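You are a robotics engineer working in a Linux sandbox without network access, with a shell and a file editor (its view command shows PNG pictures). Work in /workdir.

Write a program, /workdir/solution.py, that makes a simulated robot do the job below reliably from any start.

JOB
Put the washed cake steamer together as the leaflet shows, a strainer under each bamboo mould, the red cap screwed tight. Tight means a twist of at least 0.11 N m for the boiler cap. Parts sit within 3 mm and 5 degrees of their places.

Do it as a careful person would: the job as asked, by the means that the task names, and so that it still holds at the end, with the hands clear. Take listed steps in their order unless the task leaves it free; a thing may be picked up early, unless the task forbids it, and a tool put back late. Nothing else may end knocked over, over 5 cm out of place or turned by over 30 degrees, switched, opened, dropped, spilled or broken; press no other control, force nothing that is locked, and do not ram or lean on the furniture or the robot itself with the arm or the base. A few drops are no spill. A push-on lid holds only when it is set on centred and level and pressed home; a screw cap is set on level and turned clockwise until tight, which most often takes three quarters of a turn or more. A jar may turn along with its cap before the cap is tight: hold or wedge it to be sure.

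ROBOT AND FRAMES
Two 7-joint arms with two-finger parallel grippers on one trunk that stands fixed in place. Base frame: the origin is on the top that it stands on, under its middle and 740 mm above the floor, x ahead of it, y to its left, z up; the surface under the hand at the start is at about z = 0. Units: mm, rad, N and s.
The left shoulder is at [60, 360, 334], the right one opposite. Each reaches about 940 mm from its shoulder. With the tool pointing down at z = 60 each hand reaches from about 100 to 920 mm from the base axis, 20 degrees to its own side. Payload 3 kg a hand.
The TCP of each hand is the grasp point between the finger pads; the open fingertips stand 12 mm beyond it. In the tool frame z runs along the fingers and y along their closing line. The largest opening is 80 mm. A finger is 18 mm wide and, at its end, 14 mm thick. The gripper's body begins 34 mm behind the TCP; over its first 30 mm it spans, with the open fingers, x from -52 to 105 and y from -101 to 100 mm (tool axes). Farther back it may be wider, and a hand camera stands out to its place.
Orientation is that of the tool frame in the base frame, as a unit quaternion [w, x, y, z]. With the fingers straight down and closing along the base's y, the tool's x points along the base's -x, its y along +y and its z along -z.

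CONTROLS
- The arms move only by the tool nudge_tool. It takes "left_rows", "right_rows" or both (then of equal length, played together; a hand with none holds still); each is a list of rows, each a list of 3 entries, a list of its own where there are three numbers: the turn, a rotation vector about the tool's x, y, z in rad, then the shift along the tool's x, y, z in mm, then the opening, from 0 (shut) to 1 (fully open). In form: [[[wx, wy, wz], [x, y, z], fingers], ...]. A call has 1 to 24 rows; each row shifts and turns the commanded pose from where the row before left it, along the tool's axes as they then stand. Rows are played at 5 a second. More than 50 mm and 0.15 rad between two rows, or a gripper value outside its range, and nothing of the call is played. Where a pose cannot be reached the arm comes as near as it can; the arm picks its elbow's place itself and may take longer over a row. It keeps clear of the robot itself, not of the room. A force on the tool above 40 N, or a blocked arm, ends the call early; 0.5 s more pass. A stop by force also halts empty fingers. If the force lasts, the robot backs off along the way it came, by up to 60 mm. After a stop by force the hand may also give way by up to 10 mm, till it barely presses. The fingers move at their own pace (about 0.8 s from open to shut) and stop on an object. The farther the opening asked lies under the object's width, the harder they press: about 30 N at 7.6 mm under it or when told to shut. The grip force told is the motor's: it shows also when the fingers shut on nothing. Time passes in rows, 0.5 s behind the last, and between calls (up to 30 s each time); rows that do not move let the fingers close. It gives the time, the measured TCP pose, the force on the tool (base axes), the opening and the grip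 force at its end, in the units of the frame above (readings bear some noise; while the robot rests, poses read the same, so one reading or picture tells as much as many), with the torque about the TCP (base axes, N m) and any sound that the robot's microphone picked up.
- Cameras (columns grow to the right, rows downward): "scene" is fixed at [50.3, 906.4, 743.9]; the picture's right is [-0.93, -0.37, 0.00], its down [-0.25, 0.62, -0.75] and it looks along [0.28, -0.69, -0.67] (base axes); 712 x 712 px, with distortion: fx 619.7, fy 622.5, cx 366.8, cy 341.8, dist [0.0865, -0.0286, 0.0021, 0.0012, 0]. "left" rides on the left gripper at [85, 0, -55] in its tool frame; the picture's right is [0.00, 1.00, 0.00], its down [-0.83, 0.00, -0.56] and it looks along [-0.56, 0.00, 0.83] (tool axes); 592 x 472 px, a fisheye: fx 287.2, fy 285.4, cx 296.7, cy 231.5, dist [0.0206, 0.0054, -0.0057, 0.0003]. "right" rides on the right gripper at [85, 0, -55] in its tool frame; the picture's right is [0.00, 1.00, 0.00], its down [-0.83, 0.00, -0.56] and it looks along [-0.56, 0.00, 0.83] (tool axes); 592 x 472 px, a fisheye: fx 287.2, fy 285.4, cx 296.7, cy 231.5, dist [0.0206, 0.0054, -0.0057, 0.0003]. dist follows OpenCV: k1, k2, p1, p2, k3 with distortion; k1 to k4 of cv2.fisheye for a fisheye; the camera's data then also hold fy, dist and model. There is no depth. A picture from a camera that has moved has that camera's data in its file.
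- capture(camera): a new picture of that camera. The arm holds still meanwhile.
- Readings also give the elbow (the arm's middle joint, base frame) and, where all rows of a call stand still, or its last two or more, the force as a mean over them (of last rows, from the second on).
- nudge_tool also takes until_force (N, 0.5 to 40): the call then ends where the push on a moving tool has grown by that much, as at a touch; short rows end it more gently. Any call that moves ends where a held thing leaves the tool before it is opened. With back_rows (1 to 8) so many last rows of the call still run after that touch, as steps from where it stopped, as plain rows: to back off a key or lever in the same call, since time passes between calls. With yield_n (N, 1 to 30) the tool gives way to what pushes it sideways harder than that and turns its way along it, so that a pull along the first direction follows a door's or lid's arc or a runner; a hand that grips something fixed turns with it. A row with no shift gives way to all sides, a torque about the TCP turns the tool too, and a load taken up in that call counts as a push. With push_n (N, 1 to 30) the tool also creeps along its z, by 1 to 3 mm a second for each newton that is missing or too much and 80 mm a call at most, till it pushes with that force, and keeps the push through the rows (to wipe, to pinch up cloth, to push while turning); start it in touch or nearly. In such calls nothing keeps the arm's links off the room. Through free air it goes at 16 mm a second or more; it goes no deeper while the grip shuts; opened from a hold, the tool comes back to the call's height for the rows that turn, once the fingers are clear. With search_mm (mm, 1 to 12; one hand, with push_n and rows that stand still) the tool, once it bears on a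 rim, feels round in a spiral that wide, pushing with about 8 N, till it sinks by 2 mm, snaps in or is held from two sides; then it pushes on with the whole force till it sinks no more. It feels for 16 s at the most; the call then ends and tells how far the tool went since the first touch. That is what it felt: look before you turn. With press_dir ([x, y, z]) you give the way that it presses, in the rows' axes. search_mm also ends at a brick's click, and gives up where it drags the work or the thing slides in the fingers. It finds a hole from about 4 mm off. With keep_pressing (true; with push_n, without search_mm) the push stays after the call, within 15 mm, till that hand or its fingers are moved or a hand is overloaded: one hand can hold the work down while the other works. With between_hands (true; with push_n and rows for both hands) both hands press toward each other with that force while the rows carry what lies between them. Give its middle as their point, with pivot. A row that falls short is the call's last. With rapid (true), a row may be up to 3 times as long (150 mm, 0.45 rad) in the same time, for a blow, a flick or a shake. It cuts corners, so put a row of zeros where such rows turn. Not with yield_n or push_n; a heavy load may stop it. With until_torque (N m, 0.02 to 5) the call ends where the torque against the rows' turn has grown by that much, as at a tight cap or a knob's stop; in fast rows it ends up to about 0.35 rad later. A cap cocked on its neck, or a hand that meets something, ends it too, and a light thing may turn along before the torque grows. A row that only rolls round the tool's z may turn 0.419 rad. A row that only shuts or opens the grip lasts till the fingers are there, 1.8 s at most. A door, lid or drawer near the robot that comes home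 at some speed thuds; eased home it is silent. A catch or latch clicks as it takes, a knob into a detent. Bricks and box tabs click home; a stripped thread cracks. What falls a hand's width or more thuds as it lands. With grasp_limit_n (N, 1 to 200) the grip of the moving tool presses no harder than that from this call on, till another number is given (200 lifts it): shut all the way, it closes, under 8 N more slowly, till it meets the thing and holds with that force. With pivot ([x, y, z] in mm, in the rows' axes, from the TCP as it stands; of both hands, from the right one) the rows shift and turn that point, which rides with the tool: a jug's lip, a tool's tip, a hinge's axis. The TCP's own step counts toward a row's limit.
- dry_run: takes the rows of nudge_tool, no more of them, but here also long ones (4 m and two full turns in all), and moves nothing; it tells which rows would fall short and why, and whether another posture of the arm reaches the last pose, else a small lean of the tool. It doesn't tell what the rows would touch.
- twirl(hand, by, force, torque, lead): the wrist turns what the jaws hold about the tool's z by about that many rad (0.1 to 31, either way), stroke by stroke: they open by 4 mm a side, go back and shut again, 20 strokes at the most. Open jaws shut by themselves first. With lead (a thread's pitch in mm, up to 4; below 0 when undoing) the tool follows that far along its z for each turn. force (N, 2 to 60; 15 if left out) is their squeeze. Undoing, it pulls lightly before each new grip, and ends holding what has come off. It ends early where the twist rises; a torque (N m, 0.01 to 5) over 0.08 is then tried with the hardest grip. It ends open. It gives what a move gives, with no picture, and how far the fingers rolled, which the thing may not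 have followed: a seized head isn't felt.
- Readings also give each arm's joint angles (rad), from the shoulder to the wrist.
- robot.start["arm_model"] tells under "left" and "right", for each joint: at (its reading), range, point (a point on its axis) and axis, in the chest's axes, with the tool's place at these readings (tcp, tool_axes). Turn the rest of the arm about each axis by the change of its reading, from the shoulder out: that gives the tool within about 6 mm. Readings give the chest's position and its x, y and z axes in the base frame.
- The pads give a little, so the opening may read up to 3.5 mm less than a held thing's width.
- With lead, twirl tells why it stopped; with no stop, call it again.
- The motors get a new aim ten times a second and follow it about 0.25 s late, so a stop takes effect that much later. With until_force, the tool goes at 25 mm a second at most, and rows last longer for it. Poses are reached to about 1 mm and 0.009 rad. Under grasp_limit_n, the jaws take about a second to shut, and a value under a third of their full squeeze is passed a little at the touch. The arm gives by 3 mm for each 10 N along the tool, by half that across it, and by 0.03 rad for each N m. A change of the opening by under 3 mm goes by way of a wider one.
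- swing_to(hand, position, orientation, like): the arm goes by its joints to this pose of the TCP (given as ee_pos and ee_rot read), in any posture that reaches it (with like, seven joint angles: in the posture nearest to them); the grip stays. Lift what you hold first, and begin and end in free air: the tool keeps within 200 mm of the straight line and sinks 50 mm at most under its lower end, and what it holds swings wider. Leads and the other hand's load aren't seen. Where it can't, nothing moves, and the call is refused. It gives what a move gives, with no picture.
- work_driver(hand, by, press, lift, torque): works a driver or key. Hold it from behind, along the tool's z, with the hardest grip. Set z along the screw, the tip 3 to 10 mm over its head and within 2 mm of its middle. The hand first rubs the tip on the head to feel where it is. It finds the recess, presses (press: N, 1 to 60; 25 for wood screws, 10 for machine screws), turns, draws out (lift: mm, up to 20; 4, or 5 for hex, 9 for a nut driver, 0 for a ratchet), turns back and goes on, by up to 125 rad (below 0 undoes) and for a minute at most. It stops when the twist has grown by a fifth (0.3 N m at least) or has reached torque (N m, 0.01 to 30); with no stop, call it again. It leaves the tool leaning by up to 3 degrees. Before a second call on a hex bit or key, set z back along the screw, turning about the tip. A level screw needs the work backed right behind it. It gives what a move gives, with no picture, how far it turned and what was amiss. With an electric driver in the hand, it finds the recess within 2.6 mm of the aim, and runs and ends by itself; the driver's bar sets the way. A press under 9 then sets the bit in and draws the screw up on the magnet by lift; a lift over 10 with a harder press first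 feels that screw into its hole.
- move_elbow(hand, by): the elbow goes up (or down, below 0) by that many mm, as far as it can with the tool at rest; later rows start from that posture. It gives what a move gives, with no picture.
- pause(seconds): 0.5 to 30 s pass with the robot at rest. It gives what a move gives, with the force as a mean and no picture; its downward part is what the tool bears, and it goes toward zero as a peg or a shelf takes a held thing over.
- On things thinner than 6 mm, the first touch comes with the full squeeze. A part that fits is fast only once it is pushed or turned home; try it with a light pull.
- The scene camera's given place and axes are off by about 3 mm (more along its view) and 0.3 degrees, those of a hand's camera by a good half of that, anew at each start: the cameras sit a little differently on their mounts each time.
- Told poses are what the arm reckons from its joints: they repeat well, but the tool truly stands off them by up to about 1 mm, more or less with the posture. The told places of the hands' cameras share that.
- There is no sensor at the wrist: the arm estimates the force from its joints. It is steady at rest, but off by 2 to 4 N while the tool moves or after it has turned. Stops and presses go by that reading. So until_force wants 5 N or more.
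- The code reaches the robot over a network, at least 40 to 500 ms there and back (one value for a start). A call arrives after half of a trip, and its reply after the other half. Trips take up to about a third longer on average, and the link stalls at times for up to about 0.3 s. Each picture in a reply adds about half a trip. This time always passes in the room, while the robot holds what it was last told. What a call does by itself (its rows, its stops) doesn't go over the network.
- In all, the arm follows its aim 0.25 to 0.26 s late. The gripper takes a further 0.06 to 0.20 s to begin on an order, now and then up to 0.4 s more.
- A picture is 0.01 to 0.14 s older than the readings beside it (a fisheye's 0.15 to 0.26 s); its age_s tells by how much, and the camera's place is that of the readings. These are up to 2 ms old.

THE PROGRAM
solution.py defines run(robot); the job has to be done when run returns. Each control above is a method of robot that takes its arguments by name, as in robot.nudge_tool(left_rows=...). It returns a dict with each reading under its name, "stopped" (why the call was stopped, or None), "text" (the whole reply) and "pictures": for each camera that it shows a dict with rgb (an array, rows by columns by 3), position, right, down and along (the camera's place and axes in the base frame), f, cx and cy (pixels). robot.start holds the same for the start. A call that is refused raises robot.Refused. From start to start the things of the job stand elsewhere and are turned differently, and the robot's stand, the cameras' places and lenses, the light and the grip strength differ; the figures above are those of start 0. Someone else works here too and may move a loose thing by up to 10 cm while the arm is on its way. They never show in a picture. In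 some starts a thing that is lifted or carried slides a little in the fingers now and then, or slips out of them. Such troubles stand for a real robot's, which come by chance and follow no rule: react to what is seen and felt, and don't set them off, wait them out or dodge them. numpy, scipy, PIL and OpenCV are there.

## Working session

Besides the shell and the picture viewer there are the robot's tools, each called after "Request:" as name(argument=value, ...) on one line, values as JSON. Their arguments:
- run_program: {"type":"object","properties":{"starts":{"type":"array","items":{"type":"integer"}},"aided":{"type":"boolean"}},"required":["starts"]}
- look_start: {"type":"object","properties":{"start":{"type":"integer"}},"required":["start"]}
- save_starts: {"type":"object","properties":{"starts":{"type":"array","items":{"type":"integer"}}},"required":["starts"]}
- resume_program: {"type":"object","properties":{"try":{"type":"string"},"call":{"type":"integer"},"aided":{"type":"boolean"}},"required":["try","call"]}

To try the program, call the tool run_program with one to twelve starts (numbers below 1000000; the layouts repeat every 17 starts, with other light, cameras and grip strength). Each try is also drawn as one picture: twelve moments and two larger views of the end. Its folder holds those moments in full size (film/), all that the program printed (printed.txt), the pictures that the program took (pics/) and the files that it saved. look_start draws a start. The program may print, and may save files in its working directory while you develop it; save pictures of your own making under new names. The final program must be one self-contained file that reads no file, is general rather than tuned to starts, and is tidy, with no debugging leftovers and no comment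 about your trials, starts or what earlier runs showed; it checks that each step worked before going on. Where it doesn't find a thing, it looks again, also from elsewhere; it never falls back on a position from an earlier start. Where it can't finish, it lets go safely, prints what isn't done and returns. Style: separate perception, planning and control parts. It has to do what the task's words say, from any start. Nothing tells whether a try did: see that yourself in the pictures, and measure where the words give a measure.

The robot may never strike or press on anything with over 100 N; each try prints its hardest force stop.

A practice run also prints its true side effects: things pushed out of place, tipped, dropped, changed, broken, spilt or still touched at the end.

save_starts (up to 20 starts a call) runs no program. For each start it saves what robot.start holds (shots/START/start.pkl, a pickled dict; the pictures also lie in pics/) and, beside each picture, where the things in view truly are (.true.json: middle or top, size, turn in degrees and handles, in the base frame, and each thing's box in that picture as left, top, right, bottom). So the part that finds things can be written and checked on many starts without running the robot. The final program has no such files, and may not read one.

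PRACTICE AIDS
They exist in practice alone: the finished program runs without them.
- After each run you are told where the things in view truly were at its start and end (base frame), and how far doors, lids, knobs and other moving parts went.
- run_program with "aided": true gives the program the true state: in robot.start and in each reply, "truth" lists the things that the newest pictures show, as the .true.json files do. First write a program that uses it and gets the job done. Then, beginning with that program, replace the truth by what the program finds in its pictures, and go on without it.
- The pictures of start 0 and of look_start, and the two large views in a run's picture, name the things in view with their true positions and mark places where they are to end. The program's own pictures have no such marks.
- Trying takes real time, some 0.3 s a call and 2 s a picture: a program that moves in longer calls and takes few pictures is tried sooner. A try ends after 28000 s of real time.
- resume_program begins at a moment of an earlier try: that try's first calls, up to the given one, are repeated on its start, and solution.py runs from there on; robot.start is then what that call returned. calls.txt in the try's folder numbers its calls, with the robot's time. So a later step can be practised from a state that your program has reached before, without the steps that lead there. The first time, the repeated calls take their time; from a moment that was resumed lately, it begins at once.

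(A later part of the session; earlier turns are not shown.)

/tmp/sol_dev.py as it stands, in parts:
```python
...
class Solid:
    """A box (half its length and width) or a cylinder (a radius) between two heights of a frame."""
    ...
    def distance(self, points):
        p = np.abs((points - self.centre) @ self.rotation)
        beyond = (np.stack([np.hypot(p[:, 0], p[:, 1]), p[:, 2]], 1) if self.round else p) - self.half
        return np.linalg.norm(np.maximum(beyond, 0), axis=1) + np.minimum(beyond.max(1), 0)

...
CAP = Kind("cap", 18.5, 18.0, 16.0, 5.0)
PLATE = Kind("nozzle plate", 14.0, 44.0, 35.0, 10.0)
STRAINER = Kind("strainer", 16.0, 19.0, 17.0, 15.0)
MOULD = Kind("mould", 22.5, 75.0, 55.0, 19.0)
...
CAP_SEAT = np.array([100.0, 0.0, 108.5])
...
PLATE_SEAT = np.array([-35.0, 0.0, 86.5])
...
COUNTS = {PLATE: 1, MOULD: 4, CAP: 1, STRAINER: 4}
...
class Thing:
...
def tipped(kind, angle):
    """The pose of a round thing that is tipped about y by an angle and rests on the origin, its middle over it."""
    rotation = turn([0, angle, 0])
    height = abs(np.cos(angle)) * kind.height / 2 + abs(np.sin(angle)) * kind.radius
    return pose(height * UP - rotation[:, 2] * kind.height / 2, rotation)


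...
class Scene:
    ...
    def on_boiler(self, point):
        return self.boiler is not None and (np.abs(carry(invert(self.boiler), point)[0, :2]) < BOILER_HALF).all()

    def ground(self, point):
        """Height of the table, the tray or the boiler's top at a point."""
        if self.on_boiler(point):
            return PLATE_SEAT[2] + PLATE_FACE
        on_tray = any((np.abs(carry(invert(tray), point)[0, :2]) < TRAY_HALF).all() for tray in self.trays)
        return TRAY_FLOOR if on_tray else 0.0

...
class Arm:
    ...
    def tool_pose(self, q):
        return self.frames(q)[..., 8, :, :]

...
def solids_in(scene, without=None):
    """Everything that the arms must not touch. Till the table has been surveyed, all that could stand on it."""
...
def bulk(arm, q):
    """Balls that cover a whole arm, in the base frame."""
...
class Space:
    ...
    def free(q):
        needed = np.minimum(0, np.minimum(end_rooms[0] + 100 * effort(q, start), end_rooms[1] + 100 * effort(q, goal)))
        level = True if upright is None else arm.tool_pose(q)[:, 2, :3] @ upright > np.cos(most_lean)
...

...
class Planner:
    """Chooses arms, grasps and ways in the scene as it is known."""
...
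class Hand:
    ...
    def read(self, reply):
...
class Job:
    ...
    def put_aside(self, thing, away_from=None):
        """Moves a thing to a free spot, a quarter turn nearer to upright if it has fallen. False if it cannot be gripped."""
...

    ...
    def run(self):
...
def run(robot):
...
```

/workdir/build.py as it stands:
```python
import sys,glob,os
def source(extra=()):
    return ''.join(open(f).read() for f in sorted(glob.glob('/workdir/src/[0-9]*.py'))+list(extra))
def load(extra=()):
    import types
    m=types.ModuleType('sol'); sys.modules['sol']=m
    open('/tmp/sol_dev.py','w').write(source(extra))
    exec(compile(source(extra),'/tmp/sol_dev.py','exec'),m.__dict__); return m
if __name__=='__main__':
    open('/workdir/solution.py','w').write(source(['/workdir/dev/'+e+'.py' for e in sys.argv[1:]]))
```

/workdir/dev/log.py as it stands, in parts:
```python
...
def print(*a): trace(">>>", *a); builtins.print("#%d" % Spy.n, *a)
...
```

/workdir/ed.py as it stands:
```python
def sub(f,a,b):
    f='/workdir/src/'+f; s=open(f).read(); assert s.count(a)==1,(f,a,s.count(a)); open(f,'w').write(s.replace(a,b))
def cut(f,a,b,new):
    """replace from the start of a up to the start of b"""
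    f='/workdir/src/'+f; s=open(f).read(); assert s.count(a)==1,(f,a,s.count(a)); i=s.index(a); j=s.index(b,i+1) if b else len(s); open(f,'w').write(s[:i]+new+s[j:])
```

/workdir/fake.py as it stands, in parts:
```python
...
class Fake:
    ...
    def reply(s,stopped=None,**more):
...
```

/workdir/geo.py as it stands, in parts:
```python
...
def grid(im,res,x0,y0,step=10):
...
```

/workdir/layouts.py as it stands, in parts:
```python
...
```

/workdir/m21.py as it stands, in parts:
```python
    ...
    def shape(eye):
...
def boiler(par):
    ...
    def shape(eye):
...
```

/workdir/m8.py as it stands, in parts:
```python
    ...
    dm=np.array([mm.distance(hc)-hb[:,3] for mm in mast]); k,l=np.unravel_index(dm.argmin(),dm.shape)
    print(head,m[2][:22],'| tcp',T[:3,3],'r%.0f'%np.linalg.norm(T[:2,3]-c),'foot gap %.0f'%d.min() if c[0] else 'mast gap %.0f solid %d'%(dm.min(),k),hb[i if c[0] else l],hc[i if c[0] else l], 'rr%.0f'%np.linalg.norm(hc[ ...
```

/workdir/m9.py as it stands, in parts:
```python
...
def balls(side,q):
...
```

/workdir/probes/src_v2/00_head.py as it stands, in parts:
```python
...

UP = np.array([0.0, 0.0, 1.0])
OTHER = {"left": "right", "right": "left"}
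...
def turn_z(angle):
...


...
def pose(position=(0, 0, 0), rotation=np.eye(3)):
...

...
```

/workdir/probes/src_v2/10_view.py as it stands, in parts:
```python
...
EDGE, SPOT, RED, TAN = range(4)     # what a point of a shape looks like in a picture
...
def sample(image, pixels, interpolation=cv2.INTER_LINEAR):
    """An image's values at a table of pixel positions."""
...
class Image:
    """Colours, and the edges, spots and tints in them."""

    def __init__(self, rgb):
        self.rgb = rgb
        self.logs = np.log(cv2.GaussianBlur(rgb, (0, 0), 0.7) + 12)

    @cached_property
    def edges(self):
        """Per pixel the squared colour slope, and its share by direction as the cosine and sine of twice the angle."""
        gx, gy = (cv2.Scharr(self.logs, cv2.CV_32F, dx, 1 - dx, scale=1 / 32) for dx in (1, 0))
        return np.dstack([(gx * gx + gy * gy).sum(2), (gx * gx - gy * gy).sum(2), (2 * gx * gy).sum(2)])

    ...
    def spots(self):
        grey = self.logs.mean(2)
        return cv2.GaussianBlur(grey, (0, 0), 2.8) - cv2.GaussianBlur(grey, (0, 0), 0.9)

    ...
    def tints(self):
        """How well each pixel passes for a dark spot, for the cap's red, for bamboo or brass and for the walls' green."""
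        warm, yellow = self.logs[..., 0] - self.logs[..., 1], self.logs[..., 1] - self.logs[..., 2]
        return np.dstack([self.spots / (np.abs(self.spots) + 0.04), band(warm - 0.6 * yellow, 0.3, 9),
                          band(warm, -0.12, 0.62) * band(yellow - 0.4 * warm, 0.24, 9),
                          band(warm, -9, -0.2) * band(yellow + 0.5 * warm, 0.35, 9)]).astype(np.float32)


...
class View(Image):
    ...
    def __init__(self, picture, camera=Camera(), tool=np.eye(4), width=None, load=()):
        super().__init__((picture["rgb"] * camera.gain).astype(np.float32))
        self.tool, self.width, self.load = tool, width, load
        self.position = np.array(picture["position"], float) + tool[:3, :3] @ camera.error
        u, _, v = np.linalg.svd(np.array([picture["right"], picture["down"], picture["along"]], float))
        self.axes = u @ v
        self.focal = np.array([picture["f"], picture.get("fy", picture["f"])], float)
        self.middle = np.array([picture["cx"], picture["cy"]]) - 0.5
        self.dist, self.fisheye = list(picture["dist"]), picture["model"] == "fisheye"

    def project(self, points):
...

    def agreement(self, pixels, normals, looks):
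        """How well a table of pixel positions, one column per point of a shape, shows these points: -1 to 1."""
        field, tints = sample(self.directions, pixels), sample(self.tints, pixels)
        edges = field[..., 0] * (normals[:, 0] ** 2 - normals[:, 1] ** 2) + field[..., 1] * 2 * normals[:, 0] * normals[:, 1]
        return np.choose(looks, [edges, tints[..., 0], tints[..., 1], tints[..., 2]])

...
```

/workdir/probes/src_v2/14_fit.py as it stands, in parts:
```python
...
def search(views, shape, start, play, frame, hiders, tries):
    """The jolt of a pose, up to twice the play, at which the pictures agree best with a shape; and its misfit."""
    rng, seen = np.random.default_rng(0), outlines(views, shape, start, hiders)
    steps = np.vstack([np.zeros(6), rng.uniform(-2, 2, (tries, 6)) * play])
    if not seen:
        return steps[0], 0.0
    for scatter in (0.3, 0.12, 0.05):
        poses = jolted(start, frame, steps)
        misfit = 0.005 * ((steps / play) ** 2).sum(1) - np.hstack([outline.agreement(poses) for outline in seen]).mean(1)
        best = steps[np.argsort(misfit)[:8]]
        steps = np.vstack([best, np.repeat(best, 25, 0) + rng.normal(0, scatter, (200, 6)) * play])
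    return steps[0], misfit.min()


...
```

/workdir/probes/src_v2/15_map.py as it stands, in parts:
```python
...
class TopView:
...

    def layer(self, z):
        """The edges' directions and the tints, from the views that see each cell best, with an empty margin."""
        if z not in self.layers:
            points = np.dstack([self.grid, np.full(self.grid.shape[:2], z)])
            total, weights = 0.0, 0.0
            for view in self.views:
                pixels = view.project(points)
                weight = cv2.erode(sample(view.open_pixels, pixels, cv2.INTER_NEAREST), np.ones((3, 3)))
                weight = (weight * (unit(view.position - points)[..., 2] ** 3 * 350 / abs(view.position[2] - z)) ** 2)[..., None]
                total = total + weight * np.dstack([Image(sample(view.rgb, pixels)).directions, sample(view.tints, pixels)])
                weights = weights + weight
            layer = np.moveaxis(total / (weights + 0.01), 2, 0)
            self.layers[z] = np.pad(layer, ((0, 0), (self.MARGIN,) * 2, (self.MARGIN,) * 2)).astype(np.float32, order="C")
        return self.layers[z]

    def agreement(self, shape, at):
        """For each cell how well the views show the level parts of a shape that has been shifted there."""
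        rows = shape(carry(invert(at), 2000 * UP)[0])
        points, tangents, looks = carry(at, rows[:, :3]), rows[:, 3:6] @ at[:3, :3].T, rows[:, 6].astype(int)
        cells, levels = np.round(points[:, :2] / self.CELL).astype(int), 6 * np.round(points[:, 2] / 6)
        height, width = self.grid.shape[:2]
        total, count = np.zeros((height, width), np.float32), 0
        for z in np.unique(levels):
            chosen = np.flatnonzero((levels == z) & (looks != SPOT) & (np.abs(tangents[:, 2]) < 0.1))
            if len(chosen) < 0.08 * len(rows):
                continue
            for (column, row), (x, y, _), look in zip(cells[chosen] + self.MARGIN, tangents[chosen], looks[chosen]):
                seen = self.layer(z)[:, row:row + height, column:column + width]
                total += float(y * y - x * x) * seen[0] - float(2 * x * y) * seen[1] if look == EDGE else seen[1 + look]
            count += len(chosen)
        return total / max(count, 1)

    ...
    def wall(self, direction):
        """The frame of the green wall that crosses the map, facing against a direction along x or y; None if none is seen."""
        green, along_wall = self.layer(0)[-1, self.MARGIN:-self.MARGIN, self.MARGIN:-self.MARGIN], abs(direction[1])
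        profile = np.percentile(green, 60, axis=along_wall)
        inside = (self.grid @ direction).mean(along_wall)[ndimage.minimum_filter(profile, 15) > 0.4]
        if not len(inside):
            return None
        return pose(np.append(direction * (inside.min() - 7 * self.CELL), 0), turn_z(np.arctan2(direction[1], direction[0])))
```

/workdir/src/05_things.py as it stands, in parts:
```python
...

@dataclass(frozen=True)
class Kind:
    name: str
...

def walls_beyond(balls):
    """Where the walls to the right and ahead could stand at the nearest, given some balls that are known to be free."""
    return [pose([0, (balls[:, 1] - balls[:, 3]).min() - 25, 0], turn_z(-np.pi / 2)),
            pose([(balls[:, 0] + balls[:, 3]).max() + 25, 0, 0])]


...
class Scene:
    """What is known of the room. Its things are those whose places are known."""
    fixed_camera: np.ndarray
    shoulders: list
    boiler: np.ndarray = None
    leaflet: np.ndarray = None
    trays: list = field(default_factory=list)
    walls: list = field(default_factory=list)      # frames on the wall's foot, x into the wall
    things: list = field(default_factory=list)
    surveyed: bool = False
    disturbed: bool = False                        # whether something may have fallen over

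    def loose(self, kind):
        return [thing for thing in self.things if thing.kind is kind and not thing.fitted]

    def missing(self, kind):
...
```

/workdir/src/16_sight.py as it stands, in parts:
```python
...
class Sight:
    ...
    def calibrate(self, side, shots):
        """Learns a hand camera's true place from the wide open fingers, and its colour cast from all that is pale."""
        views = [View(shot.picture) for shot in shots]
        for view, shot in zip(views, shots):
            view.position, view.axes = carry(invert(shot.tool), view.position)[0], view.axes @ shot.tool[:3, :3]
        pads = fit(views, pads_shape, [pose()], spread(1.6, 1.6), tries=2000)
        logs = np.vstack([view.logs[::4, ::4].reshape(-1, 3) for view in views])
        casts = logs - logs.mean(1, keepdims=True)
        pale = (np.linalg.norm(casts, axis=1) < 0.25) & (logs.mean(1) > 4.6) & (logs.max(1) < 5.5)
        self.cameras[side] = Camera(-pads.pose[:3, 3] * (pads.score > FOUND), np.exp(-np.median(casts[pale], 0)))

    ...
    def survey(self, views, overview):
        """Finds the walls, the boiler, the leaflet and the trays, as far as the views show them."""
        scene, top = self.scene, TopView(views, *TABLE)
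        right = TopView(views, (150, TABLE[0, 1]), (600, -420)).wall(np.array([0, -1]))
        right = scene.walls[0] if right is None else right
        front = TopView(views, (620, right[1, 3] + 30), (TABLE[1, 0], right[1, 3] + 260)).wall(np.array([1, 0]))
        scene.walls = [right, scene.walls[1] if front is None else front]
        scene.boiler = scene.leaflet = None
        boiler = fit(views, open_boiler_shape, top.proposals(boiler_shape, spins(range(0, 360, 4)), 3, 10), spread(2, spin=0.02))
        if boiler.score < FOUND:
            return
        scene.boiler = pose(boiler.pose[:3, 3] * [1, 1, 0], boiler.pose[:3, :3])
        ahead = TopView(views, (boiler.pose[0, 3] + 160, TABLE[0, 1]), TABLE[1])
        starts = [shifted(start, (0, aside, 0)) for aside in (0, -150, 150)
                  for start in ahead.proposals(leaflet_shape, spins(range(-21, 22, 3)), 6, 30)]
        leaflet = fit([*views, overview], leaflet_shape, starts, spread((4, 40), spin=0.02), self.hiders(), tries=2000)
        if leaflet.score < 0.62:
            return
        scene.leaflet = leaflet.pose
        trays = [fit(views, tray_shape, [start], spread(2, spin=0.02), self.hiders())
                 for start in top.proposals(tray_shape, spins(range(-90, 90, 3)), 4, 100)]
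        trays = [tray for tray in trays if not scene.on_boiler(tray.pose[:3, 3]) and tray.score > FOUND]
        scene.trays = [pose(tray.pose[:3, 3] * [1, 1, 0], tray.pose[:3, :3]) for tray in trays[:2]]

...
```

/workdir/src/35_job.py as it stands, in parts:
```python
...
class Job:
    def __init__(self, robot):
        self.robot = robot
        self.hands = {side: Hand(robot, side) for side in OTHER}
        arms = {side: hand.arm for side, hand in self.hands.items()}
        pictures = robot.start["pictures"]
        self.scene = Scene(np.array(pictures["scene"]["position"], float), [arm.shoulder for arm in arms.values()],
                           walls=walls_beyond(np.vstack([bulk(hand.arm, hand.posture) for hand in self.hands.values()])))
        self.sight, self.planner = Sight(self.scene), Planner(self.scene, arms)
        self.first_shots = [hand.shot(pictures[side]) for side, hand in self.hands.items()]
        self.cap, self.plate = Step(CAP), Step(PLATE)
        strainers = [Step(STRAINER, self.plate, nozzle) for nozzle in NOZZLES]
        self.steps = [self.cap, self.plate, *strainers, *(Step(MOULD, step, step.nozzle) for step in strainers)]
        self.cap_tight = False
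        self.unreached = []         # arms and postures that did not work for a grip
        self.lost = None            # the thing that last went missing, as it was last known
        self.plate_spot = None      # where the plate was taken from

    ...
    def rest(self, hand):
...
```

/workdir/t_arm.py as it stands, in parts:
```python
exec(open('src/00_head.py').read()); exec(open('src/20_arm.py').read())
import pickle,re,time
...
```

```bash
cd /workdir && export OMP_NUM_THREADS=1 OPENBLAS_NUM_THREADS=1 && python3 - <<'EOF'
from ed import *
cut('05_things.py','def walls_beyond','@dataclass\nclass Scene','''def wall_at(direction, distance):
    """The frame of a wall that stands across a level direction: on its foot, with x into it."""
    return pose(direction * distance, turn_z(np.arctan2(direction[1], direction[0])))


def wall_beyond(direction, balls):
    """The nearest that a wall could be, given some balls that are known to be free."""
    return wall_at(direction, (balls[:, :3] @ direction + balls[:, 3]).max() + 25)


''')
sub('05_things.py',"walls: list = field(default_factory=list)      # frames on the wall's foot, x into the wall","walls: list = field(default_factory=list)      # the one to the right and the one ahead")
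sub('00_head.py','UP = np.array([0.0, 0.0, 1.0])','AHEAD, RIGHT, UP = np.array([(1.0, 0.0, 0.0), (0.0, -1.0, 0.0), (0.0, 0.0, 1.0)])')
cut('15_map.py','        green, along_wall',None,'''        green, along_wall = self.layer(0)[-1, self.MARGIN:-self.MARGIN, self.MARGIN:-self.MARGIN], int(abs(direction[1]))
        profile = np.percentile(green, 60, axis=along_wall)
        inside = (self.grid @ direction[:2]).mean(along_wall)[ndimage.minimum_filter(profile, 15) > 0.4]
        return wall_at(direction, inside.min() - 7 * self.CELL) if len(inside) else None
''')
sub('16_sight.py','.wall(np.array([0, -1]))','.wall(RIGHT)')
sub('16_sight.py','.wall(np.array([1, 0]))','.wall(AHEAD)')
sub('35_job.py','''        self.scene = Scene(np.array(pictures["scene"]["position"], float), [arm.shoulder for arm in arms.values()],
                           walls=walls_beyond(np.vstack([bulk(hand.arm, hand.posture) for hand in self.hands.values()])))
        self.sight, self.planner = Sight(self.scene), Planner(self.scene, arms)
''','''        self.scene = Scene(np.array(pictures["scene"]["position"], float), [arm.shoulder for arm in arms.values()])
        self.sight, self.planner = Sight(self.scene), Planner(self.scene, arms)
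        resting = bulk(arms["right"], self.planner.rest["right"])
        standing = np.vstack([resting, *(bulk(hand.arm, hand.posture) for hand in self.hands.values())])
        self.scene.walls = [wall_beyond(RIGHT, resting), wall_beyond(AHEAD, standing)]
''')
EOF
python3 - <<'EOF'
import sys; sys.argv=['x']
from fake import *
for n in (0,3,5):
    f=Fake(n); j=Job(f); print([w[:2,3] for w in j.scene.walls])
EOF
python3 build.py log; cat my/fake0.txt | grep -v "put together"
```

```text
[array([   0.        , -512.98450929]), array([641.48112636,   0.        ])]
[array([   0.        , -512.98450929]), array([569.02098034,   0.        ])]
[array([   0.        , -512.88450929]), array([753.21347724,   0.        ])]
0 done [1, 1, 1, 1, 1, 1, 1, 1, 1, 1] calls 199 pics 92 25s
1 done [1, 1, 1, 1, 1, 1, 1, 1, 1, 1] calls 208 pics 92 23s
2 done [1, 1, 1, 1, 1, 1, 1, 1, 1, 1] calls 213 pics 93 22s
3 done [1, 1, 1, 1, 1, 1, 1, 1, 1, 1] calls 198 pics 92 22s
4 done [1, 1, 1, 1, 1, 1, 1, 1, 1, 1] calls 200 pics 92 22s
5 done [1, 1, 1, 1, 1, 1, 1, 1, 1, 1] calls 198 pics 92 18s
6 done [1, 1, 1, 1, 1, 1, 1, 1, 1, 1] calls 196 pics 92 25s
```

Request:
run_program(starts=[55,56,57,58,59,60,61,62,63,64,68,69], aided=true)

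```text
start 55: the simulator could not run this start; take another

start 56: the simulator could not run this start; take another

start 57: the simulator could not run this start; take another

start 58: the simulator could not run this start; take another

start 59: the simulator could not run this start; take another

start 60: the simulator could not run this start; take another

start 61: the simulator could not run this start; take another

start 62: the program ran to its end; ended at 838 s after 317 calls; force stops 0; side effects: none; picture: runs/015_start62/film.png
truly, at the start (base frame, mm): nozzle plate middle [412.0, 140.0, 26.0], turned -91.0 degrees; steam strainer middle [344.0, 3.0, 14.0], turned 30.0 degrees; bamboo mould middle [404.0, -442.0, 42.0], turned -113.0 degrees; steam strainer middle [244.0, 350.0, 10.0], turned 57.0 degrees; bamboo mould middle [433.0, -640.0, 42.0], turned 100.0 degrees; steam strainer middle [117.0, -173.0, 10.0], turned -91.0 degrees; bamboo mould middle [248.0, -446.0, 42.0], turned -155.0 degrees; steam strainer middle [226.0, 186.0, 14.0], turned 131.0 degrees; bamboo mould middle [196.0, -564.0, 42.0], turned 23.0 degrees; boiler cap middle [353.0, -644.0, 13.0], turned -175.0 degrees; steamer leaflet middle [661.0, -166.0, 133.0], turned -94.0 degrees; mould tray middle [340.0, -526.0, 7.0], turned -94.0 degrees; steamer boiler middle [335.0, -175.0, 57.0], turned -90.0 degrees
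truly, at the end (base frame, mm): nozzle plate middle [335.0, -139.0, 109.0], turned -90.0 degrees; steam strainer middle [376.0, -197.0, 110.0], turned -53.0 degrees; bamboo mould middle [294.0, -196.0, 138.0], turned -60.0 degrees; steam strainer middle [293.0, -197.0, 110.0], turned 110.0 degrees; bamboo mould middle [377.0, -197.0, 138.0], turned 161.0 degrees; bamboo mould middle [378.0, -81.0, 138.0], turned -177.0 degrees; bamboo mould middle [293.0, -82.0, 138.0], turned -180.0 degrees; boiler cap middle [334.0, -275.0, 111.0], turned 85.0 degrees
truly, parts that move: hall door lever turns from 0 (shut) to 40 (open) degrees: -0 at the start, -0 to -0 on the way, -0 at the end
#27 Trouble: the cap is no longer where it was
#317 The steamer is put together.
cpu 219 s

start 63: the simulator could not run this start; take another

start 64: the program ran to its end; ended at 908 s after 312 calls; force stops 0; side effects: none; picture: runs/015_start64/film.png
truly, at the start (base frame, mm): nozzle plate middle [403.0, 180.0, 26.0], turned 109.0 degrees; steam strainer middle [232.0, 359.0, 10.0], turned 95.0 degrees; bamboo mould middle [392.0, -588.0, 42.0], turned -37.0 degrees; steam strainer middle [494.0, 28.0, 14.0], turned 172.0 degrees; bamboo mould middle [476.0, -290.0, 38.0], turned 71.0 degrees; steam strainer middle [217.0, -105.0, 10.0], turned 30.0 degrees; bamboo mould middle [258.0, -441.0, 42.0], turned -180.0 degrees; steam strainer middle [317.0, 11.0, 14.0], turned 80.0 degrees; bamboo mould middle [211.0, -580.0, 42.0], turned -35.0 degrees; boiler cap middle [150.0, -99.0, 9.0], turned 24.0 degrees; mould tray middle [318.0, -518.0, 7.0], turned -98.0 degrees; steamer leaflet middle [657.0, -176.0, 133.0], turned -91.0 degrees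; steamer boiler middle [335.0, -175.0, 57.0], turned -90.0 degrees; nozzle tray middle [355.0, 145.0, 7.0], turned -90.0 degrees
truly, at the end (base frame, mm): nozzle plate middle [334.0, -139.0, 109.0], turned 89.0 degrees; bamboo mould middle [290.0, -197.0, 138.0], turned 45.0 degrees; steam strainer middle [375.0, -198.0, 110.0], turned 120.0 degrees; bamboo mould middle [375.0, -198.0, 138.0], turned 130.0 degrees; bamboo mould middle [377.0, -82.0, 138.0], turned 165.0 degrees; steam strainer middle [291.0, -197.0, 110.0], turned 79.0 degrees; bamboo mould middle [294.0, -80.0, 138.0], turned 114.0 degrees; boiler cap middle [332.0, -274.0, 111.0], turned 7.0 degrees
#312 The steamer is put together.
cpu 192 s

start 68: the simulator could not run this start; take another

start 69: the simulator could not run this start; take another
```

```bash
cd /workdir; ls -la runs/015_*/ | head -80; cat my/fake0.txt | grep -v "put together"; free -m; df -h /workdir /tmp; ps aux --sort=-rss | head -8
```

```text
runs/015_start55/:
total 124
drwxr-xr-x  4 agent agent   4096 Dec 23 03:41 .
drwxr-xr-x 43 agent agent   4096 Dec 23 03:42 ..
drwxr-xr-x  2 agent agent   4096 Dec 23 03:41 .link
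drwxr-xr-x  2 agent agent   4096 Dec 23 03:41 pics
-rw-r--r--  1 agent agent      0 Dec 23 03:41 printed.txt
-rw-r--r--  1 agent agent 109059 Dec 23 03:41 solution.py

runs/015_start56/:
total 124
drwxr-xr-x  4 agent agent   4096 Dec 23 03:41 .
drwxr-xr-x 43 agent agent   4096 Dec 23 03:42 ..
drwxr-xr-x  2 agent agent   4096 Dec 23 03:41 .link
drwxr-xr-x  2 agent agent   4096 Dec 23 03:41 pics
-rw-r--r--  1 agent agent      0 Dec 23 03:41 printed.txt
-rw-r--r--  1 agent agent 109059 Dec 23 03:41 solution.py

runs/015_start57/:
total 124
drwxr-xr-x  4 agent agent   4096 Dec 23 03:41 .
drwxr-xr-x 43 agent agent   4096 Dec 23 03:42 ..
drwxr-xr-x  2 agent agent   4096 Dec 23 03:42 .link
drwxr-xr-x  2 agent agent   4096 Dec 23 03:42 pics
-rw-r--r--  1 agent agent      0 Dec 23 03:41 printed.txt
-rw-r--r--  1 agent agent 109059 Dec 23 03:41 solution.py

runs/015_start58/:
total 124
drwxr-xr-x  4 agent agent   4096 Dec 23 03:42 .
drwxr-xr-x 43 agent agent   4096 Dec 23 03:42 ..
drwxr-xr-x  2 agent agent   4096 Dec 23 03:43 .link
drwxr-xr-x  2 agent agent   4096 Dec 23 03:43 pics
-rw-r--r--  1 agent agent      0 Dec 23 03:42 printed.txt
-rw-r--r--  1 agent agent 109059 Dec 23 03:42 solution.py

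runs/015_start59/:
total 124
drwxr-xr-x  4 agent agent   4096 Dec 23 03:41 .
drwxr-xr-x 43 agent agent   4096 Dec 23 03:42 ..
drwxr-xr-x  2 agent agent   4096 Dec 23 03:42 .link
drwxr-xr-x  2 agent agent   4096 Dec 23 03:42 pics
-rw-r--r--  1 agent agent      0 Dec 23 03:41 printed.txt
-rw-r--r--  1 agent agent 109059 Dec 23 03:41 solution.py

runs/015_start60/:
total 124
drwxr-xr-x  4 agent agent   4096 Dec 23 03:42 .
drwxr-xr-x 43 agent agent   4096 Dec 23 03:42 ..
drwxr-xr-x  2 agent agent   4096 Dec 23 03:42 .link
drwxr-xr-x  2 agent agent   4096 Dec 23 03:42 pics
-rw-r--r--  1 agent agent      0 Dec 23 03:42 printed.txt
-rw-r--r--  1 agent agent 109059 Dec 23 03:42 solution.py

runs/015_start61/:
total 124
drwxr-xr-x  4 agent agent   4096 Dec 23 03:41 .
drwxr-xr-x 43 agent agent   4096 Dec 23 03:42 ..
drwxr-xr-x  2 agent agent   4096 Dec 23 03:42 .link
drwxr-xr-x  2 agent agent   4096 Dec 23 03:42 pics
-rw-r--r--  1 agent agent      0 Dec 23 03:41 printed.txt
-rw-r--r--  1 agent agent 109059 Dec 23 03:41 solution.py

runs/015_start62/:
total 37752
drwxr-xr-x  4 agent agent     4096 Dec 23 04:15 .
drwxr-xr-x 43 agent agent     4096 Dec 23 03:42 ..
-rw-r--r--  1 agent agent     6689 Jan  1  1970 calls.txt
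drwxr-xr-x  2 agent agent     4096 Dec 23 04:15 film
-rw-r--r--  1 agent agent  1080108 Jan  1  1970 film.png
-rw-r--r--  1 agent agent 37370229 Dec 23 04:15 log.pkl
drwxr-xr-x  2 agent agent    12288 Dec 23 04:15 pics
-rw-r--r--  1 agent agent       91 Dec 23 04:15 printed.txt
-rw-r--r--  1 agent agent   109059 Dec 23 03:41 solution.py
-rw-r--r--  1 agent agent    56275 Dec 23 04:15 trace.txt

runs/015_start63/:
total 124
drwxr-xr-x  4 agent agent   4096 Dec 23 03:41 .
drwxr-xr-x 43 agent agent   4096 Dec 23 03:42 ..
0 done [1, 1, 1, 1, 1, 1, 1, 1, 1, 1] calls 199 pics 92 25s
1 done [1, 1, 1, 1, 1, 1, 1, 1, 1, 1] calls 208 pics 92 23s
2 done [1, 1, 1, 1, 1, 1, 1, 1, 1, 1] calls 213 pics 93 22s
3 done [1, 1, 1, 1, 1, 1, 1, 1, 1, 1] calls 198 pics 92 22s
4 done [1, 1, 1, 1, 1, 1, 1, 1, 1, 1] calls 200 pics 92 22s
5 done [1, 1, 1, 1, 1, 1, 1, 1, 1, 1] calls 198 pics 92 18s
6 done [1, 1, 1, 1, 1, 1, 1, 1, 1, 1] calls 196 pics 92 25s
7 done [1, 1, 1, 1, 1, 1, 1, 1, 1, 1] calls 210 pics 93 20s
8 done [1, 1, 1, 1, 1, 1, 1, 1, 1, 1] calls 197 pics 92 20s
9 done [1, 1, 1, 1, 1, 1, 1, 1, 1, 1] calls 203 pics 93 18s
10 done [1, 1, 1, 1, 1, 1, 1, 1, 1, 1] calls 202 pics 92 16s
11 done [1, 1, 1, 1, 1, 1, 1, 1, 1, 1] calls 206 pics 93 32s
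12 done [1, 1, 1, 1, 1, 1, 1, 1, 1, 1] calls 215 pics 93 58s
13 done [1, 1, 1, 1, 1, 1, 1, 1, 1, 1] calls 213 pics 93 690s
14 done [1, 1, 1, 1, 1, 1, 1, 1, 1, 1] calls 207 pics 92 49s
15 done [1, 1, 1, 1, 1, 1, 1, 1, 1, 1] calls 192 pics 92 26s
16 done [1, 1, 1, 1, 1, 1, 1, 1, 1, 1] calls 228 pics 98 32s
               total        used        free      shared  buff/cache   available
Mem:            3987         377        3513          13         319        3610
Swap:              0           0           0
Filesystem      Size  Used Avail Use% Mounted on
/dev/vda        252G  3.3G   78G   5% /
/dev/vda        252G  3.3G   78G   5% /
USER       PID %CPU %MEM    VSZ   RSS TTY      STAT START   TIME COMMAND
root         1  0.3  0.3  67240 14604 ?        S<Ll Dec22   1:49 /process_api --firecracker-init --addr 0.0.0.0:2024 --max-ws-buffer-size 32768 --block-local-connections --log-vsock-port 5002 --control-vsock-port 5001 --listen-vsock-port 2024 --tcp-readiness-only --auth-required
agent     1643  0.0  0.1   7112  4228 ?        R    04:16   0:00 ps aux --sort=-rss
agent      443  0.0  0.0   6060  3308 ?        Ss   Dec22   0:00 bash /dev/fd/3
agent     1633  0.0  0.0   6060  3300 ?        S    04:16   0:00 bash /dev/fd/3
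agent     1644  0.0  0.0   7696  3284 ?        S    04:16   0:00 head -8
agent     1634  0.0  0.0   5800  2816 ?        S    04:16   0:00 bash /dev/fd/3
```

```bash
cd /workdir && (dmesg 2>&1 | tail -5); export OMP_NUM_THREADS=1 OPENBLAS_NUM_THREADS=1; cat > replay.py <<'EOF'
"""Feeds a logged try's replies to the present program, as long as its calls are the same."""
import build,pickle,sys,time,cv2,numpy as np,resource,traceback
class Diverged(BaseException): pass
class Replay:
    class Refused(Exception): pass
    def __init__(s,run,verbose=False):
        s.L=pickle.load(open(f'runs/{run}/log.pkl','rb')); s.i=0; s.start=s.get(); s.verbose=verbose; s.peak=0
    def get(s):
        r=dict(s.L[s.i][3]); s.i+=1
        r['pictures']={c:dict(p,rgb=cv2.imdecode(p['rgb'],cv2.IMREAD_UNCHANGED)) for c,p in r['pictures'].items()}; return r
    def __getattr__(s,name):
        def call(**kw):
            if s.i>=len(s.L) or s.L[s.i][1]!=name: raise Diverged(f'{s.i} {name}')
            peak=resource.getrusage(0).ru_maxrss//1024
            if s.verbose and peak>s.peak+10: s.peak=peak; print(s.i,'peak MB',peak,'cpu %.0f'%time.process_time(),s.L[s.i][4])
            return s.get()
        return call
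if __name__=='__main__':
    S=build.load(); r=Replay(sys.argv[1],True)
    try: S.run(r)
    except Diverged as e: print('diverged',e)
    print('peak MB',resource.getrusage(0).ru_maxrss//1024,'cpu',time.process_time())
EOF
python3 replay.py 015_start64; ls runs/015_start55/pics | wc -l;  ls runs/015_start61/pics | wc -l; ls runs/015_start69/pics | wc -l
```

```text
bash: line 152: dmesg: command not found
1 peak MB 133 cpu 1 ['run', 'run', 'attempt', 'work', 'survey', 'move', 'nudge']
5 peak MB 144 cpu 1 ['attempt', 'work', 'survey', 'shots_over', 'go', 'travel', 'swing']
21 peak MB 480 cpu 24 ['work', 'survey', 'views_over', 'shots_over', 'go', 'travel', 'swing']
The steamer is put together.
peak MB 490 cpu 144.569392511
16
16
16
```

View /workdir/runs/015_start62/film.png

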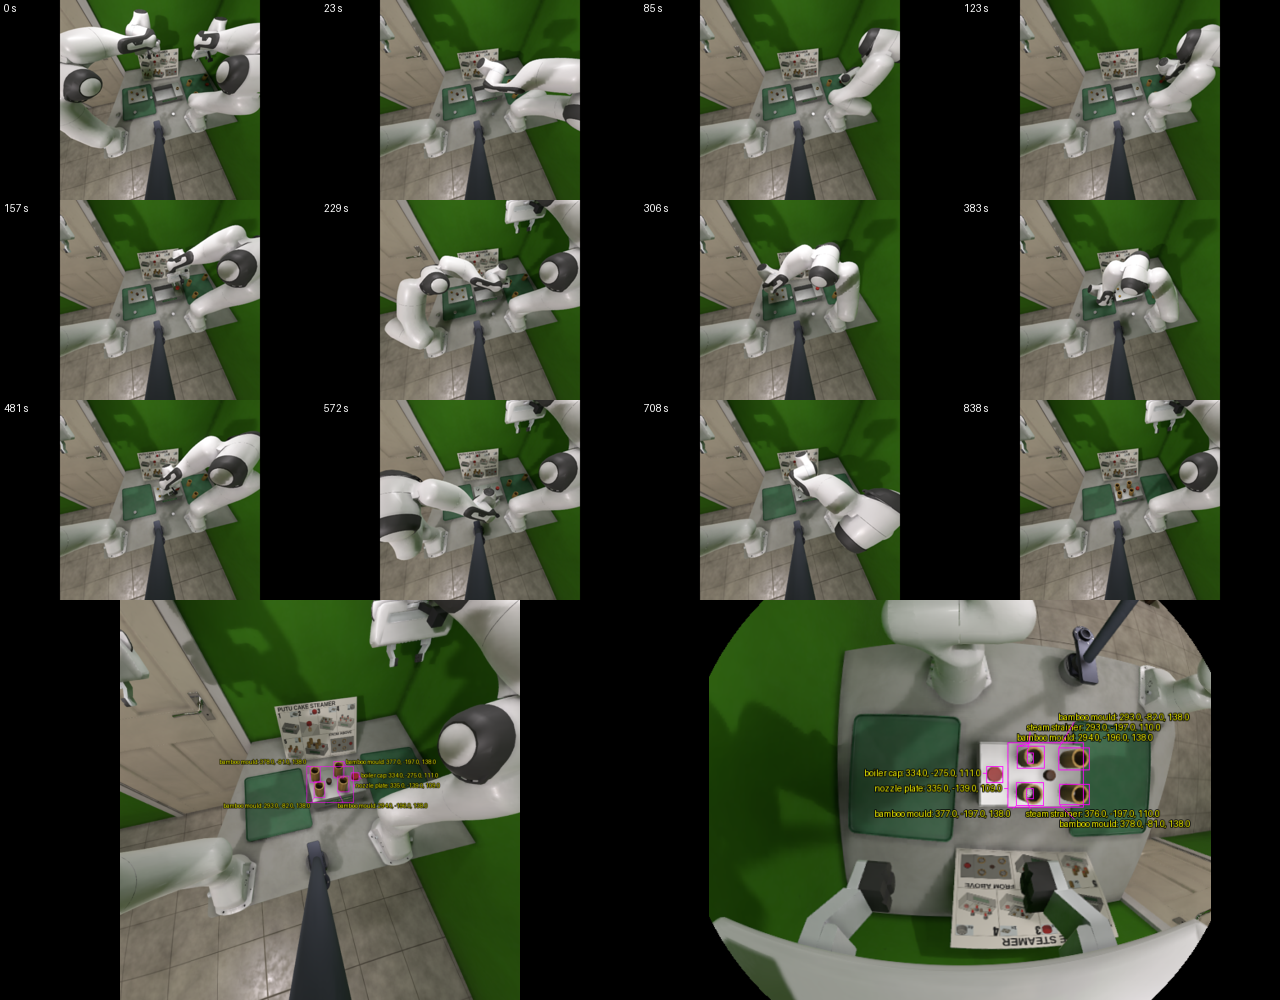

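```bash
cd /workdir && export OMP_NUM_THREADS=1 OPENBLAS_NUM_THREADS=1; cat > m37.py <<'EOF'
import tracemalloc,sys,build,replay,functools,resource
S=build.load(); r=replay.Replay(sys.argv[1]); r.L=r.L[:int(sys.argv[2])]
print('rss',resource.getrusage(0).ru_maxrss//1024)
tracemalloc.start()
def wrap(owner,name):
    f=getattr(owner,name)
    @functools.wraps(f)
    def g(*a,**k):
        before=tracemalloc.get_traced_memory()[0]; tracemalloc.reset_peak(); x=f(*a,**k); now,peak=tracemalloc.get_traced_memory()
        if peak-before>25e6: print(name,'before %d after %d peak %d'%(before/1e6,now/1e6,peak/1e6),'rss',resource.getrusage(0).ru_maxrss//1024)
        return x
    setattr(owner,name,g)
wrap(S,'search'); wrap(S.TopView,'layer'); wrap(S,'find_way'); wrap(S,'approaches'); wrap(S,'outlines')
try: S.run(r)
except replay.Diverged as e: print(e)
EOF
python3 m37.py 015_start64 60
```

```text
rss 132
search before 31 after 77 peak 101 rss 220
search before 24 after 58 peak 81 rss 220
layer before 70 after 118 peak 138 rss 250
layer before 118 after 138 peak 238 rss 359
search before 131 after 159 peak 173 rss 359
layer before 164 after 177 peak 226 rss 359
layer before 177 after 190 peak 239 rss 362
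search before 187 after 187 peak 216 rss 362
search before 187 after 199 peak 215 rss 362
search before 199 after 199 peak 226 rss 362
search before 199 after 199 peak 224 rss 362
search before 199 after 199 peak 225 rss 362
search before 199 after 199 peak 228 rss 362
search before 199 after 199 peak 225 rss 362
search before 199 after 199 peak 227 rss 362
layer before 206 after 227 peak 326 rss 454
layer before 149 after 173 peak 255 rss 454
layer before 173 after 191 peak 273 rss 454
layer before 191 after 209 peak 291 rss 454
layer before 210 after 228 peak 310 rss 454
search before 220 after 220 peak 253 rss 454
search before 220 after 220 peak 253 rss 454
layer before 226 after 244 peak 327 rss 468
search before 68 after 91 peak 100 rss 468
60 twirl
```

```bash
cd /workdir && export OMP_NUM_THREADS=1 OPENBLAS_NUM_THREADS=1; cp -r src probes/src_v3; python3 - <<'EOF'
from ed import *
sub('10_view.py','''    def __init__(self, rgb):
        self.rgb = rgb
        self.logs = np.log(cv2.GaussianBlur(rgb, (0, 0), 0.7) + 12)
''','''    def __init__(self, rgb, gain):
        self.rgb, self.gain = rgb, gain

    def logs(self):
        return np.log(cv2.GaussianBlur(self.rgb * np.float32(self.gain), (0, 0), 0.7) + 12)
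''')
sub('10_view.py','''        gx, gy = (cv2.Scharr(self.logs, cv2.CV_32F''','''        logs = self.logs()
        gx, gy = (cv2.Scharr(logs, cv2.CV_32F''')
sub('10_view.py','grey = self.logs.mean(2)','grey = self.logs().mean(2)')
sub('10_view.py','warm, yellow = self.logs[..., 0] - self.logs[..., 1], self.logs[..., 1] - self.logs[..., 2]','warm, yellow = np.moveaxis(-np.diff(self.logs()), 2, 0)')
sub('10_view.py','super().__init__((picture["rgb"] * camera.gain).astype(np.float32))','super().__init__(np.ascontiguousarray(picture["rgb"], np.uint8), camera.gain)')
sub('16_sight.py','view.logs[::4, ::4]','view.logs()[::4, ::4]')
cut('15_map.py','    def layer(self, z)','    def agreement','''    def layer(self, z):
        """The edges' directions and the tints, from the views that see each cell best."""
        if z not in self.layers:
            points = np.dstack([self.grid, np.full(self.grid.shape[:2], z)])
            total, weights = np.zeros((6, *points.shape[:2]), np.float32), 0.01
            for view in self.views:
                pixels = np.array([view.project(row) for row in points], np.float32)
                height = abs(view.position[2] - z)
                steepness = height / np.hypot(np.linalg.norm(self.grid - view.position[:2], axis=2), height)
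                weight = cv2.erode(sample(view.open_pixels, pixels, cv2.INTER_NEAREST), np.ones((3, 3)))
                weight = np.float32(weight * (steepness ** 3 * 350 / height) ** 2)
                total[:2] += weight * np.moveaxis(Image(sample(view.rgb, pixels), view.gain).directions, 2, 0)
                total[2:] += weight * np.moveaxis(sample(view.tints, pixels), 2, 0)
                weights = weights + weight
            self.layers[z] = total / weights
        return self.layers[z]

''')
sub('15_map.py','total, count = np.zeros((height, width), np.float32), 0','total, count = np.zeros((height + 2 * self.MARGIN, width + 2 * self.MARGIN), np.float32), 0')
sub('15_map.py','''            for (column, row), (x, y, _), look in zip(cells[chosen] + self.MARGIN, tangents[chosen], looks[chosen]):
                seen = self.layer(z)[:, row:row + height, column:column + width]
                total += float(y * y - x * x) * seen[0] - float(2 * x * y) * seen[1] if look == EDGE else seen[1 + look]
''','''            layer = self.layer(z)
            for (column, row), (x, y, _), look in zip(self.MARGIN - cells[chosen], tangents[chosen], looks[chosen]):
                seen = float(y * y - x * x) * layer[0] - float(2 * x * y) * layer[1] if look == EDGE else layer[1 + look]
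                total[row:row + height, column:column + width] += seen
''')
sub('15_map.py','return total / max(count, 1)','return total[self.MARGIN:-self.MARGIN, self.MARGIN:-self.MARGIN] / max(count, 1)')
sub('15_map.py','''        green, along_wall = self.layer(0)[-1, self.MARGIN:-self.MARGIN, self.MARGIN:-self.MARGIN], int(abs(direction[1]))
        profile = np.percentile(green, 60, axis=along_wall)
''','''        along_wall = int(abs(direction[1]))
        profile = np.percentile(self.layer(0)[-1], 60, axis=along_wall)
''')
sub('14_fit.py','''        misfit = 0.005 * ((steps / play) ** 2).sum(1) - np.hstack([outline.agreement(poses) for outline in seen]).mean(1)
''','''        agreement = [np.hstack([outline.agreement(batch) for outline in seen]).mean(1)
                     for batch in np.array_split(poses, len(poses) // 250 + 1)]
        misfit = 0.005 * ((steps / play) ** 2).sum(1) - np.concatenate(agreement)
''')
EOF
python3 m37.py 015_start64 60; python3 replay.py 015_start64
```

```text
rss 132
search before 4 after 50 peak 58 rss 172
search before 4 after 38 peak 46 rss 172
layer before 11 after 53 peak 62 rss 176
layer before 61 after 70 peak 114 rss 228
search before 60 after 88 peak 102 rss 228
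layer before 119 after 128 peak 173 rss 291
layer before 98 after 111 peak 140 rss 291
layer before 112 after 120 peak 155 rss 291
layer before 120 after 127 peak 162 rss 291
layer before 128 after 135 peak 170 rss 291
layer before 133 after 140 peak 175 rss 298
search before 38 after 61 peak 69 rss 298
60 twirl
1 peak MB 134 cpu 1 ['run', 'run', 'attempt', 'work', 'survey', 'move', 'nudge']
5 peak MB 145 cpu 1 ['attempt', 'work', 'survey', 'shots_over', 'go', 'travel', 'swing']
21 peak MB 320 cpu 27 ['work', 'survey', 'views_over', 'shots_over', 'go', 'travel', 'swing']
The steamer is put together.
peak MB 320 cpu 154.967620281
```

```bash
cd /workdir && export OMP_NUM_THREADS=1 OPENBLAS_NUM_THREADS=1; cat > t_right.py <<'EOF'
import sys; argv=sys.argv; sys.argv=['x']
from fake import *
np.set_printoptions(precision=1,suppress=True,linewidth=200)
def setup(n,kind,q,seed):
    f=Fake(n%17); j=Job(f); rng=np.random.default_rng(seed); sc=j.scene
    sc.boiler,sc.leaflet,sc.trays,sc.walls,sc.surveyed=f.boiler,f.leaflet,f.trays,f.walls,True
    if kind is not CAP:
        for t in f.things:
            if t.kind is PLATE: t.pose=f.boiler@pose(PLATE_SEAT)
            if t.kind is CAP: t.pose=f.boiler@pose(CAP_SEAT)
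    if kind is MOULD: f.things[:]=[t for t in f.things if t.kind is not STRAINER]
    t=[t for t in f.things if t.kind is kind][seed%COUNTS[kind]]; at=t.middle
    feet=[Solid(pose([60,y,0]),75,0,300) for y in (-360,360)]
    for _ in range(2000):
        p=at+rng.random()*(f.boiler[:3,3]-at)+rng.normal(0,45,3); t.pose=pose([p[0],p[1],f.scene.ground(p)],turn_z(rng.uniform(0,6.3)))@tipped(kind,q*np.pi/2)
        ends=np.array([t.pose[:3,3]+t.pose[:3,2]*k*kind.height for k in (0.2,0.5,0.8)])
        if not f.scene.on_boiler(p) and min(o.distance(ends).min() for o in solids_in(f.scene,t)+feet)>kind.radius: break
    sc.things=[Thing(o.kind,o.pose.copy(),f.scene.on_boiler(o.middle)) for o in f.things]
    for s,h in j.hands.items():
        f.q[s]=j.planner.rest[s]; f.aim[s]=h.arm.tool_pose(f.q[s]); h.read(f.reply()); h.aim=h.pose
    mine=sc.things[f.things.index(t)]
    return f,j,t,mine
if __name__=='__main__':
    kind={'c':CAP,'s':STRAINER,'m':MOULD}[argv[1]]; q=int(argv[2]); ok=0
    seeds=range(int(argv[3]),int(argv[4]))
    for n in seeds:
        f,j,t,mine=setup(n,kind,q,n); t0=time.time(); at=mine.middle
        gap=min(o.distance(at[None])[0] for o in solids_in(j.scene,mine) if o.half[-1]>8)
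        try:
            while t.quarters and j.put_aside(mine): pass
            r='OK' if not t.quarters else 'no grip q%d'%t.quarters
        except Trouble as e: r=str(e)
        ok+=r=='OK'
        print(n,at,'dir %.0f'%np.degrees(np.arctan2(*mine.pose[1::-1,2])),'gap %.0f'%gap,r,'%.0fs'%(time.time()-t0),flush=True)
    print(ok,'of',len(seeds))
EOF
(python3 t_right.py m 1 0 17 > my/r_m.txt 2>&1 &); python3 t_right.py s 1 0 17; sleep 20; cat my/r_m.txt
```

```text
0 [260.5 314.7  20. ] dir -138 gap 132 no grip q1 0s
1 [213.4 108.8  16. ] dir 10 gap 42 no grip q1 1s
2 [225.1  11.8  16. ] dir 115 gap 30 no grip q1 1s
3 [169.7 533.   16. ] dir 34 gap 251 no grip q1 1s
4 [310.7 240.3  20. ] dir -87 gap 80 no grip q1 1s
5 [233.6 101.1  16. ] dir -36 gap 22 no grip q1 1s
    let go strainer at lean 22 tool lean 29
6 [271.3 324.9  20. ] dir 0 gap 57 OK 3s
7 [ 470.2 -122.9   16. ] dir -178 gap 55 no grip q1 0s
8 [256.7 233.6  20. ] dir -46 gap 74 no grip q1 0s
9 [ 170.5 -101.7   16. ] dir -41 gap 54 no grip q1 1s
10 [290.8 267.5  20. ] dir -15 gap 108 no grip q1 1s
    let go strainer at lean 22 tool lean 29
11 [301.2 194.7  20. ] dir 0 gap 150 OK 2s
12 [227.  105.6  20. ] dir 126 gap 149 no grip q1 1s
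    let go strainer at lean 22 tool lean 29
13 [492.6  59.   20. ] dir 0 gap 75 OK 3s
14 [225.4 160.6  16. ] dir 11 gap 30 no grip q1 1s
15 [205.8 151.   16. ] dir -8 gap 49 no grip q1 0s
16 [385.5  69.7  20. ] dir -136 gap 110 no grip q1 1s
3 of 17
0 [ 435.  -193.7   26.5] dir 153 gap 86 no grip q1 0s
1 [ 342.  -214.1   26.5] dir 10 gap 104 no grip q1 0s
2 [ 170.4 -112.    22.5] dir -143 gap 85 no grip q1 1s
3 [ 226.  -195.2   26.5] dir 41 gap 90 no grip q1 1s
4 [ 273.9 -256.4   26.5] dir -164 gap 56 no grip q1 0s
5 [ 391.5 -279.8   26.5] dir 0 gap 63 OK 1s
    let go mould at lean 9 tool lean 42
6 [ 472.7 -225.7   26.5] dir 0 gap 105 OK 2s
7 [ 407.5 -495.7   26.5] dir -178 gap 65 no grip q1 1s
8 [ 371.8 -250.3   26.5] dir -46 gap 55 no grip q1 1s
    let go mould at lean 3 tool lean 48
9 [ 442.8 -395.6   26.5] dir 0 gap 120 OK 2s
10 [512.1 -12.4  22.5] dir -15 gap 45 no grip q1 0s
11 [ 211.7 -501.7   26.5] dir 0 gap 44 OK 1s
12 [ 449.1 -470.4   26.5] dir 150 gap 37 no grip q1 0s
13 [ 478.1 -213.    22.5] dir 165 gap 63 no grip q1 0s
14 [ 429.8 -340.4   26.5] dir 11 gap 72 no grip q1 0s
    let go mould at lean 3 tool lean 48
15 [ 480.7 -191.4   26.5] dir 0 gap 70 OK 1s
16 [ 216.6 -563.3   26.5] dir -109 gap 136 no grip q1 1s
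5 of 17
```

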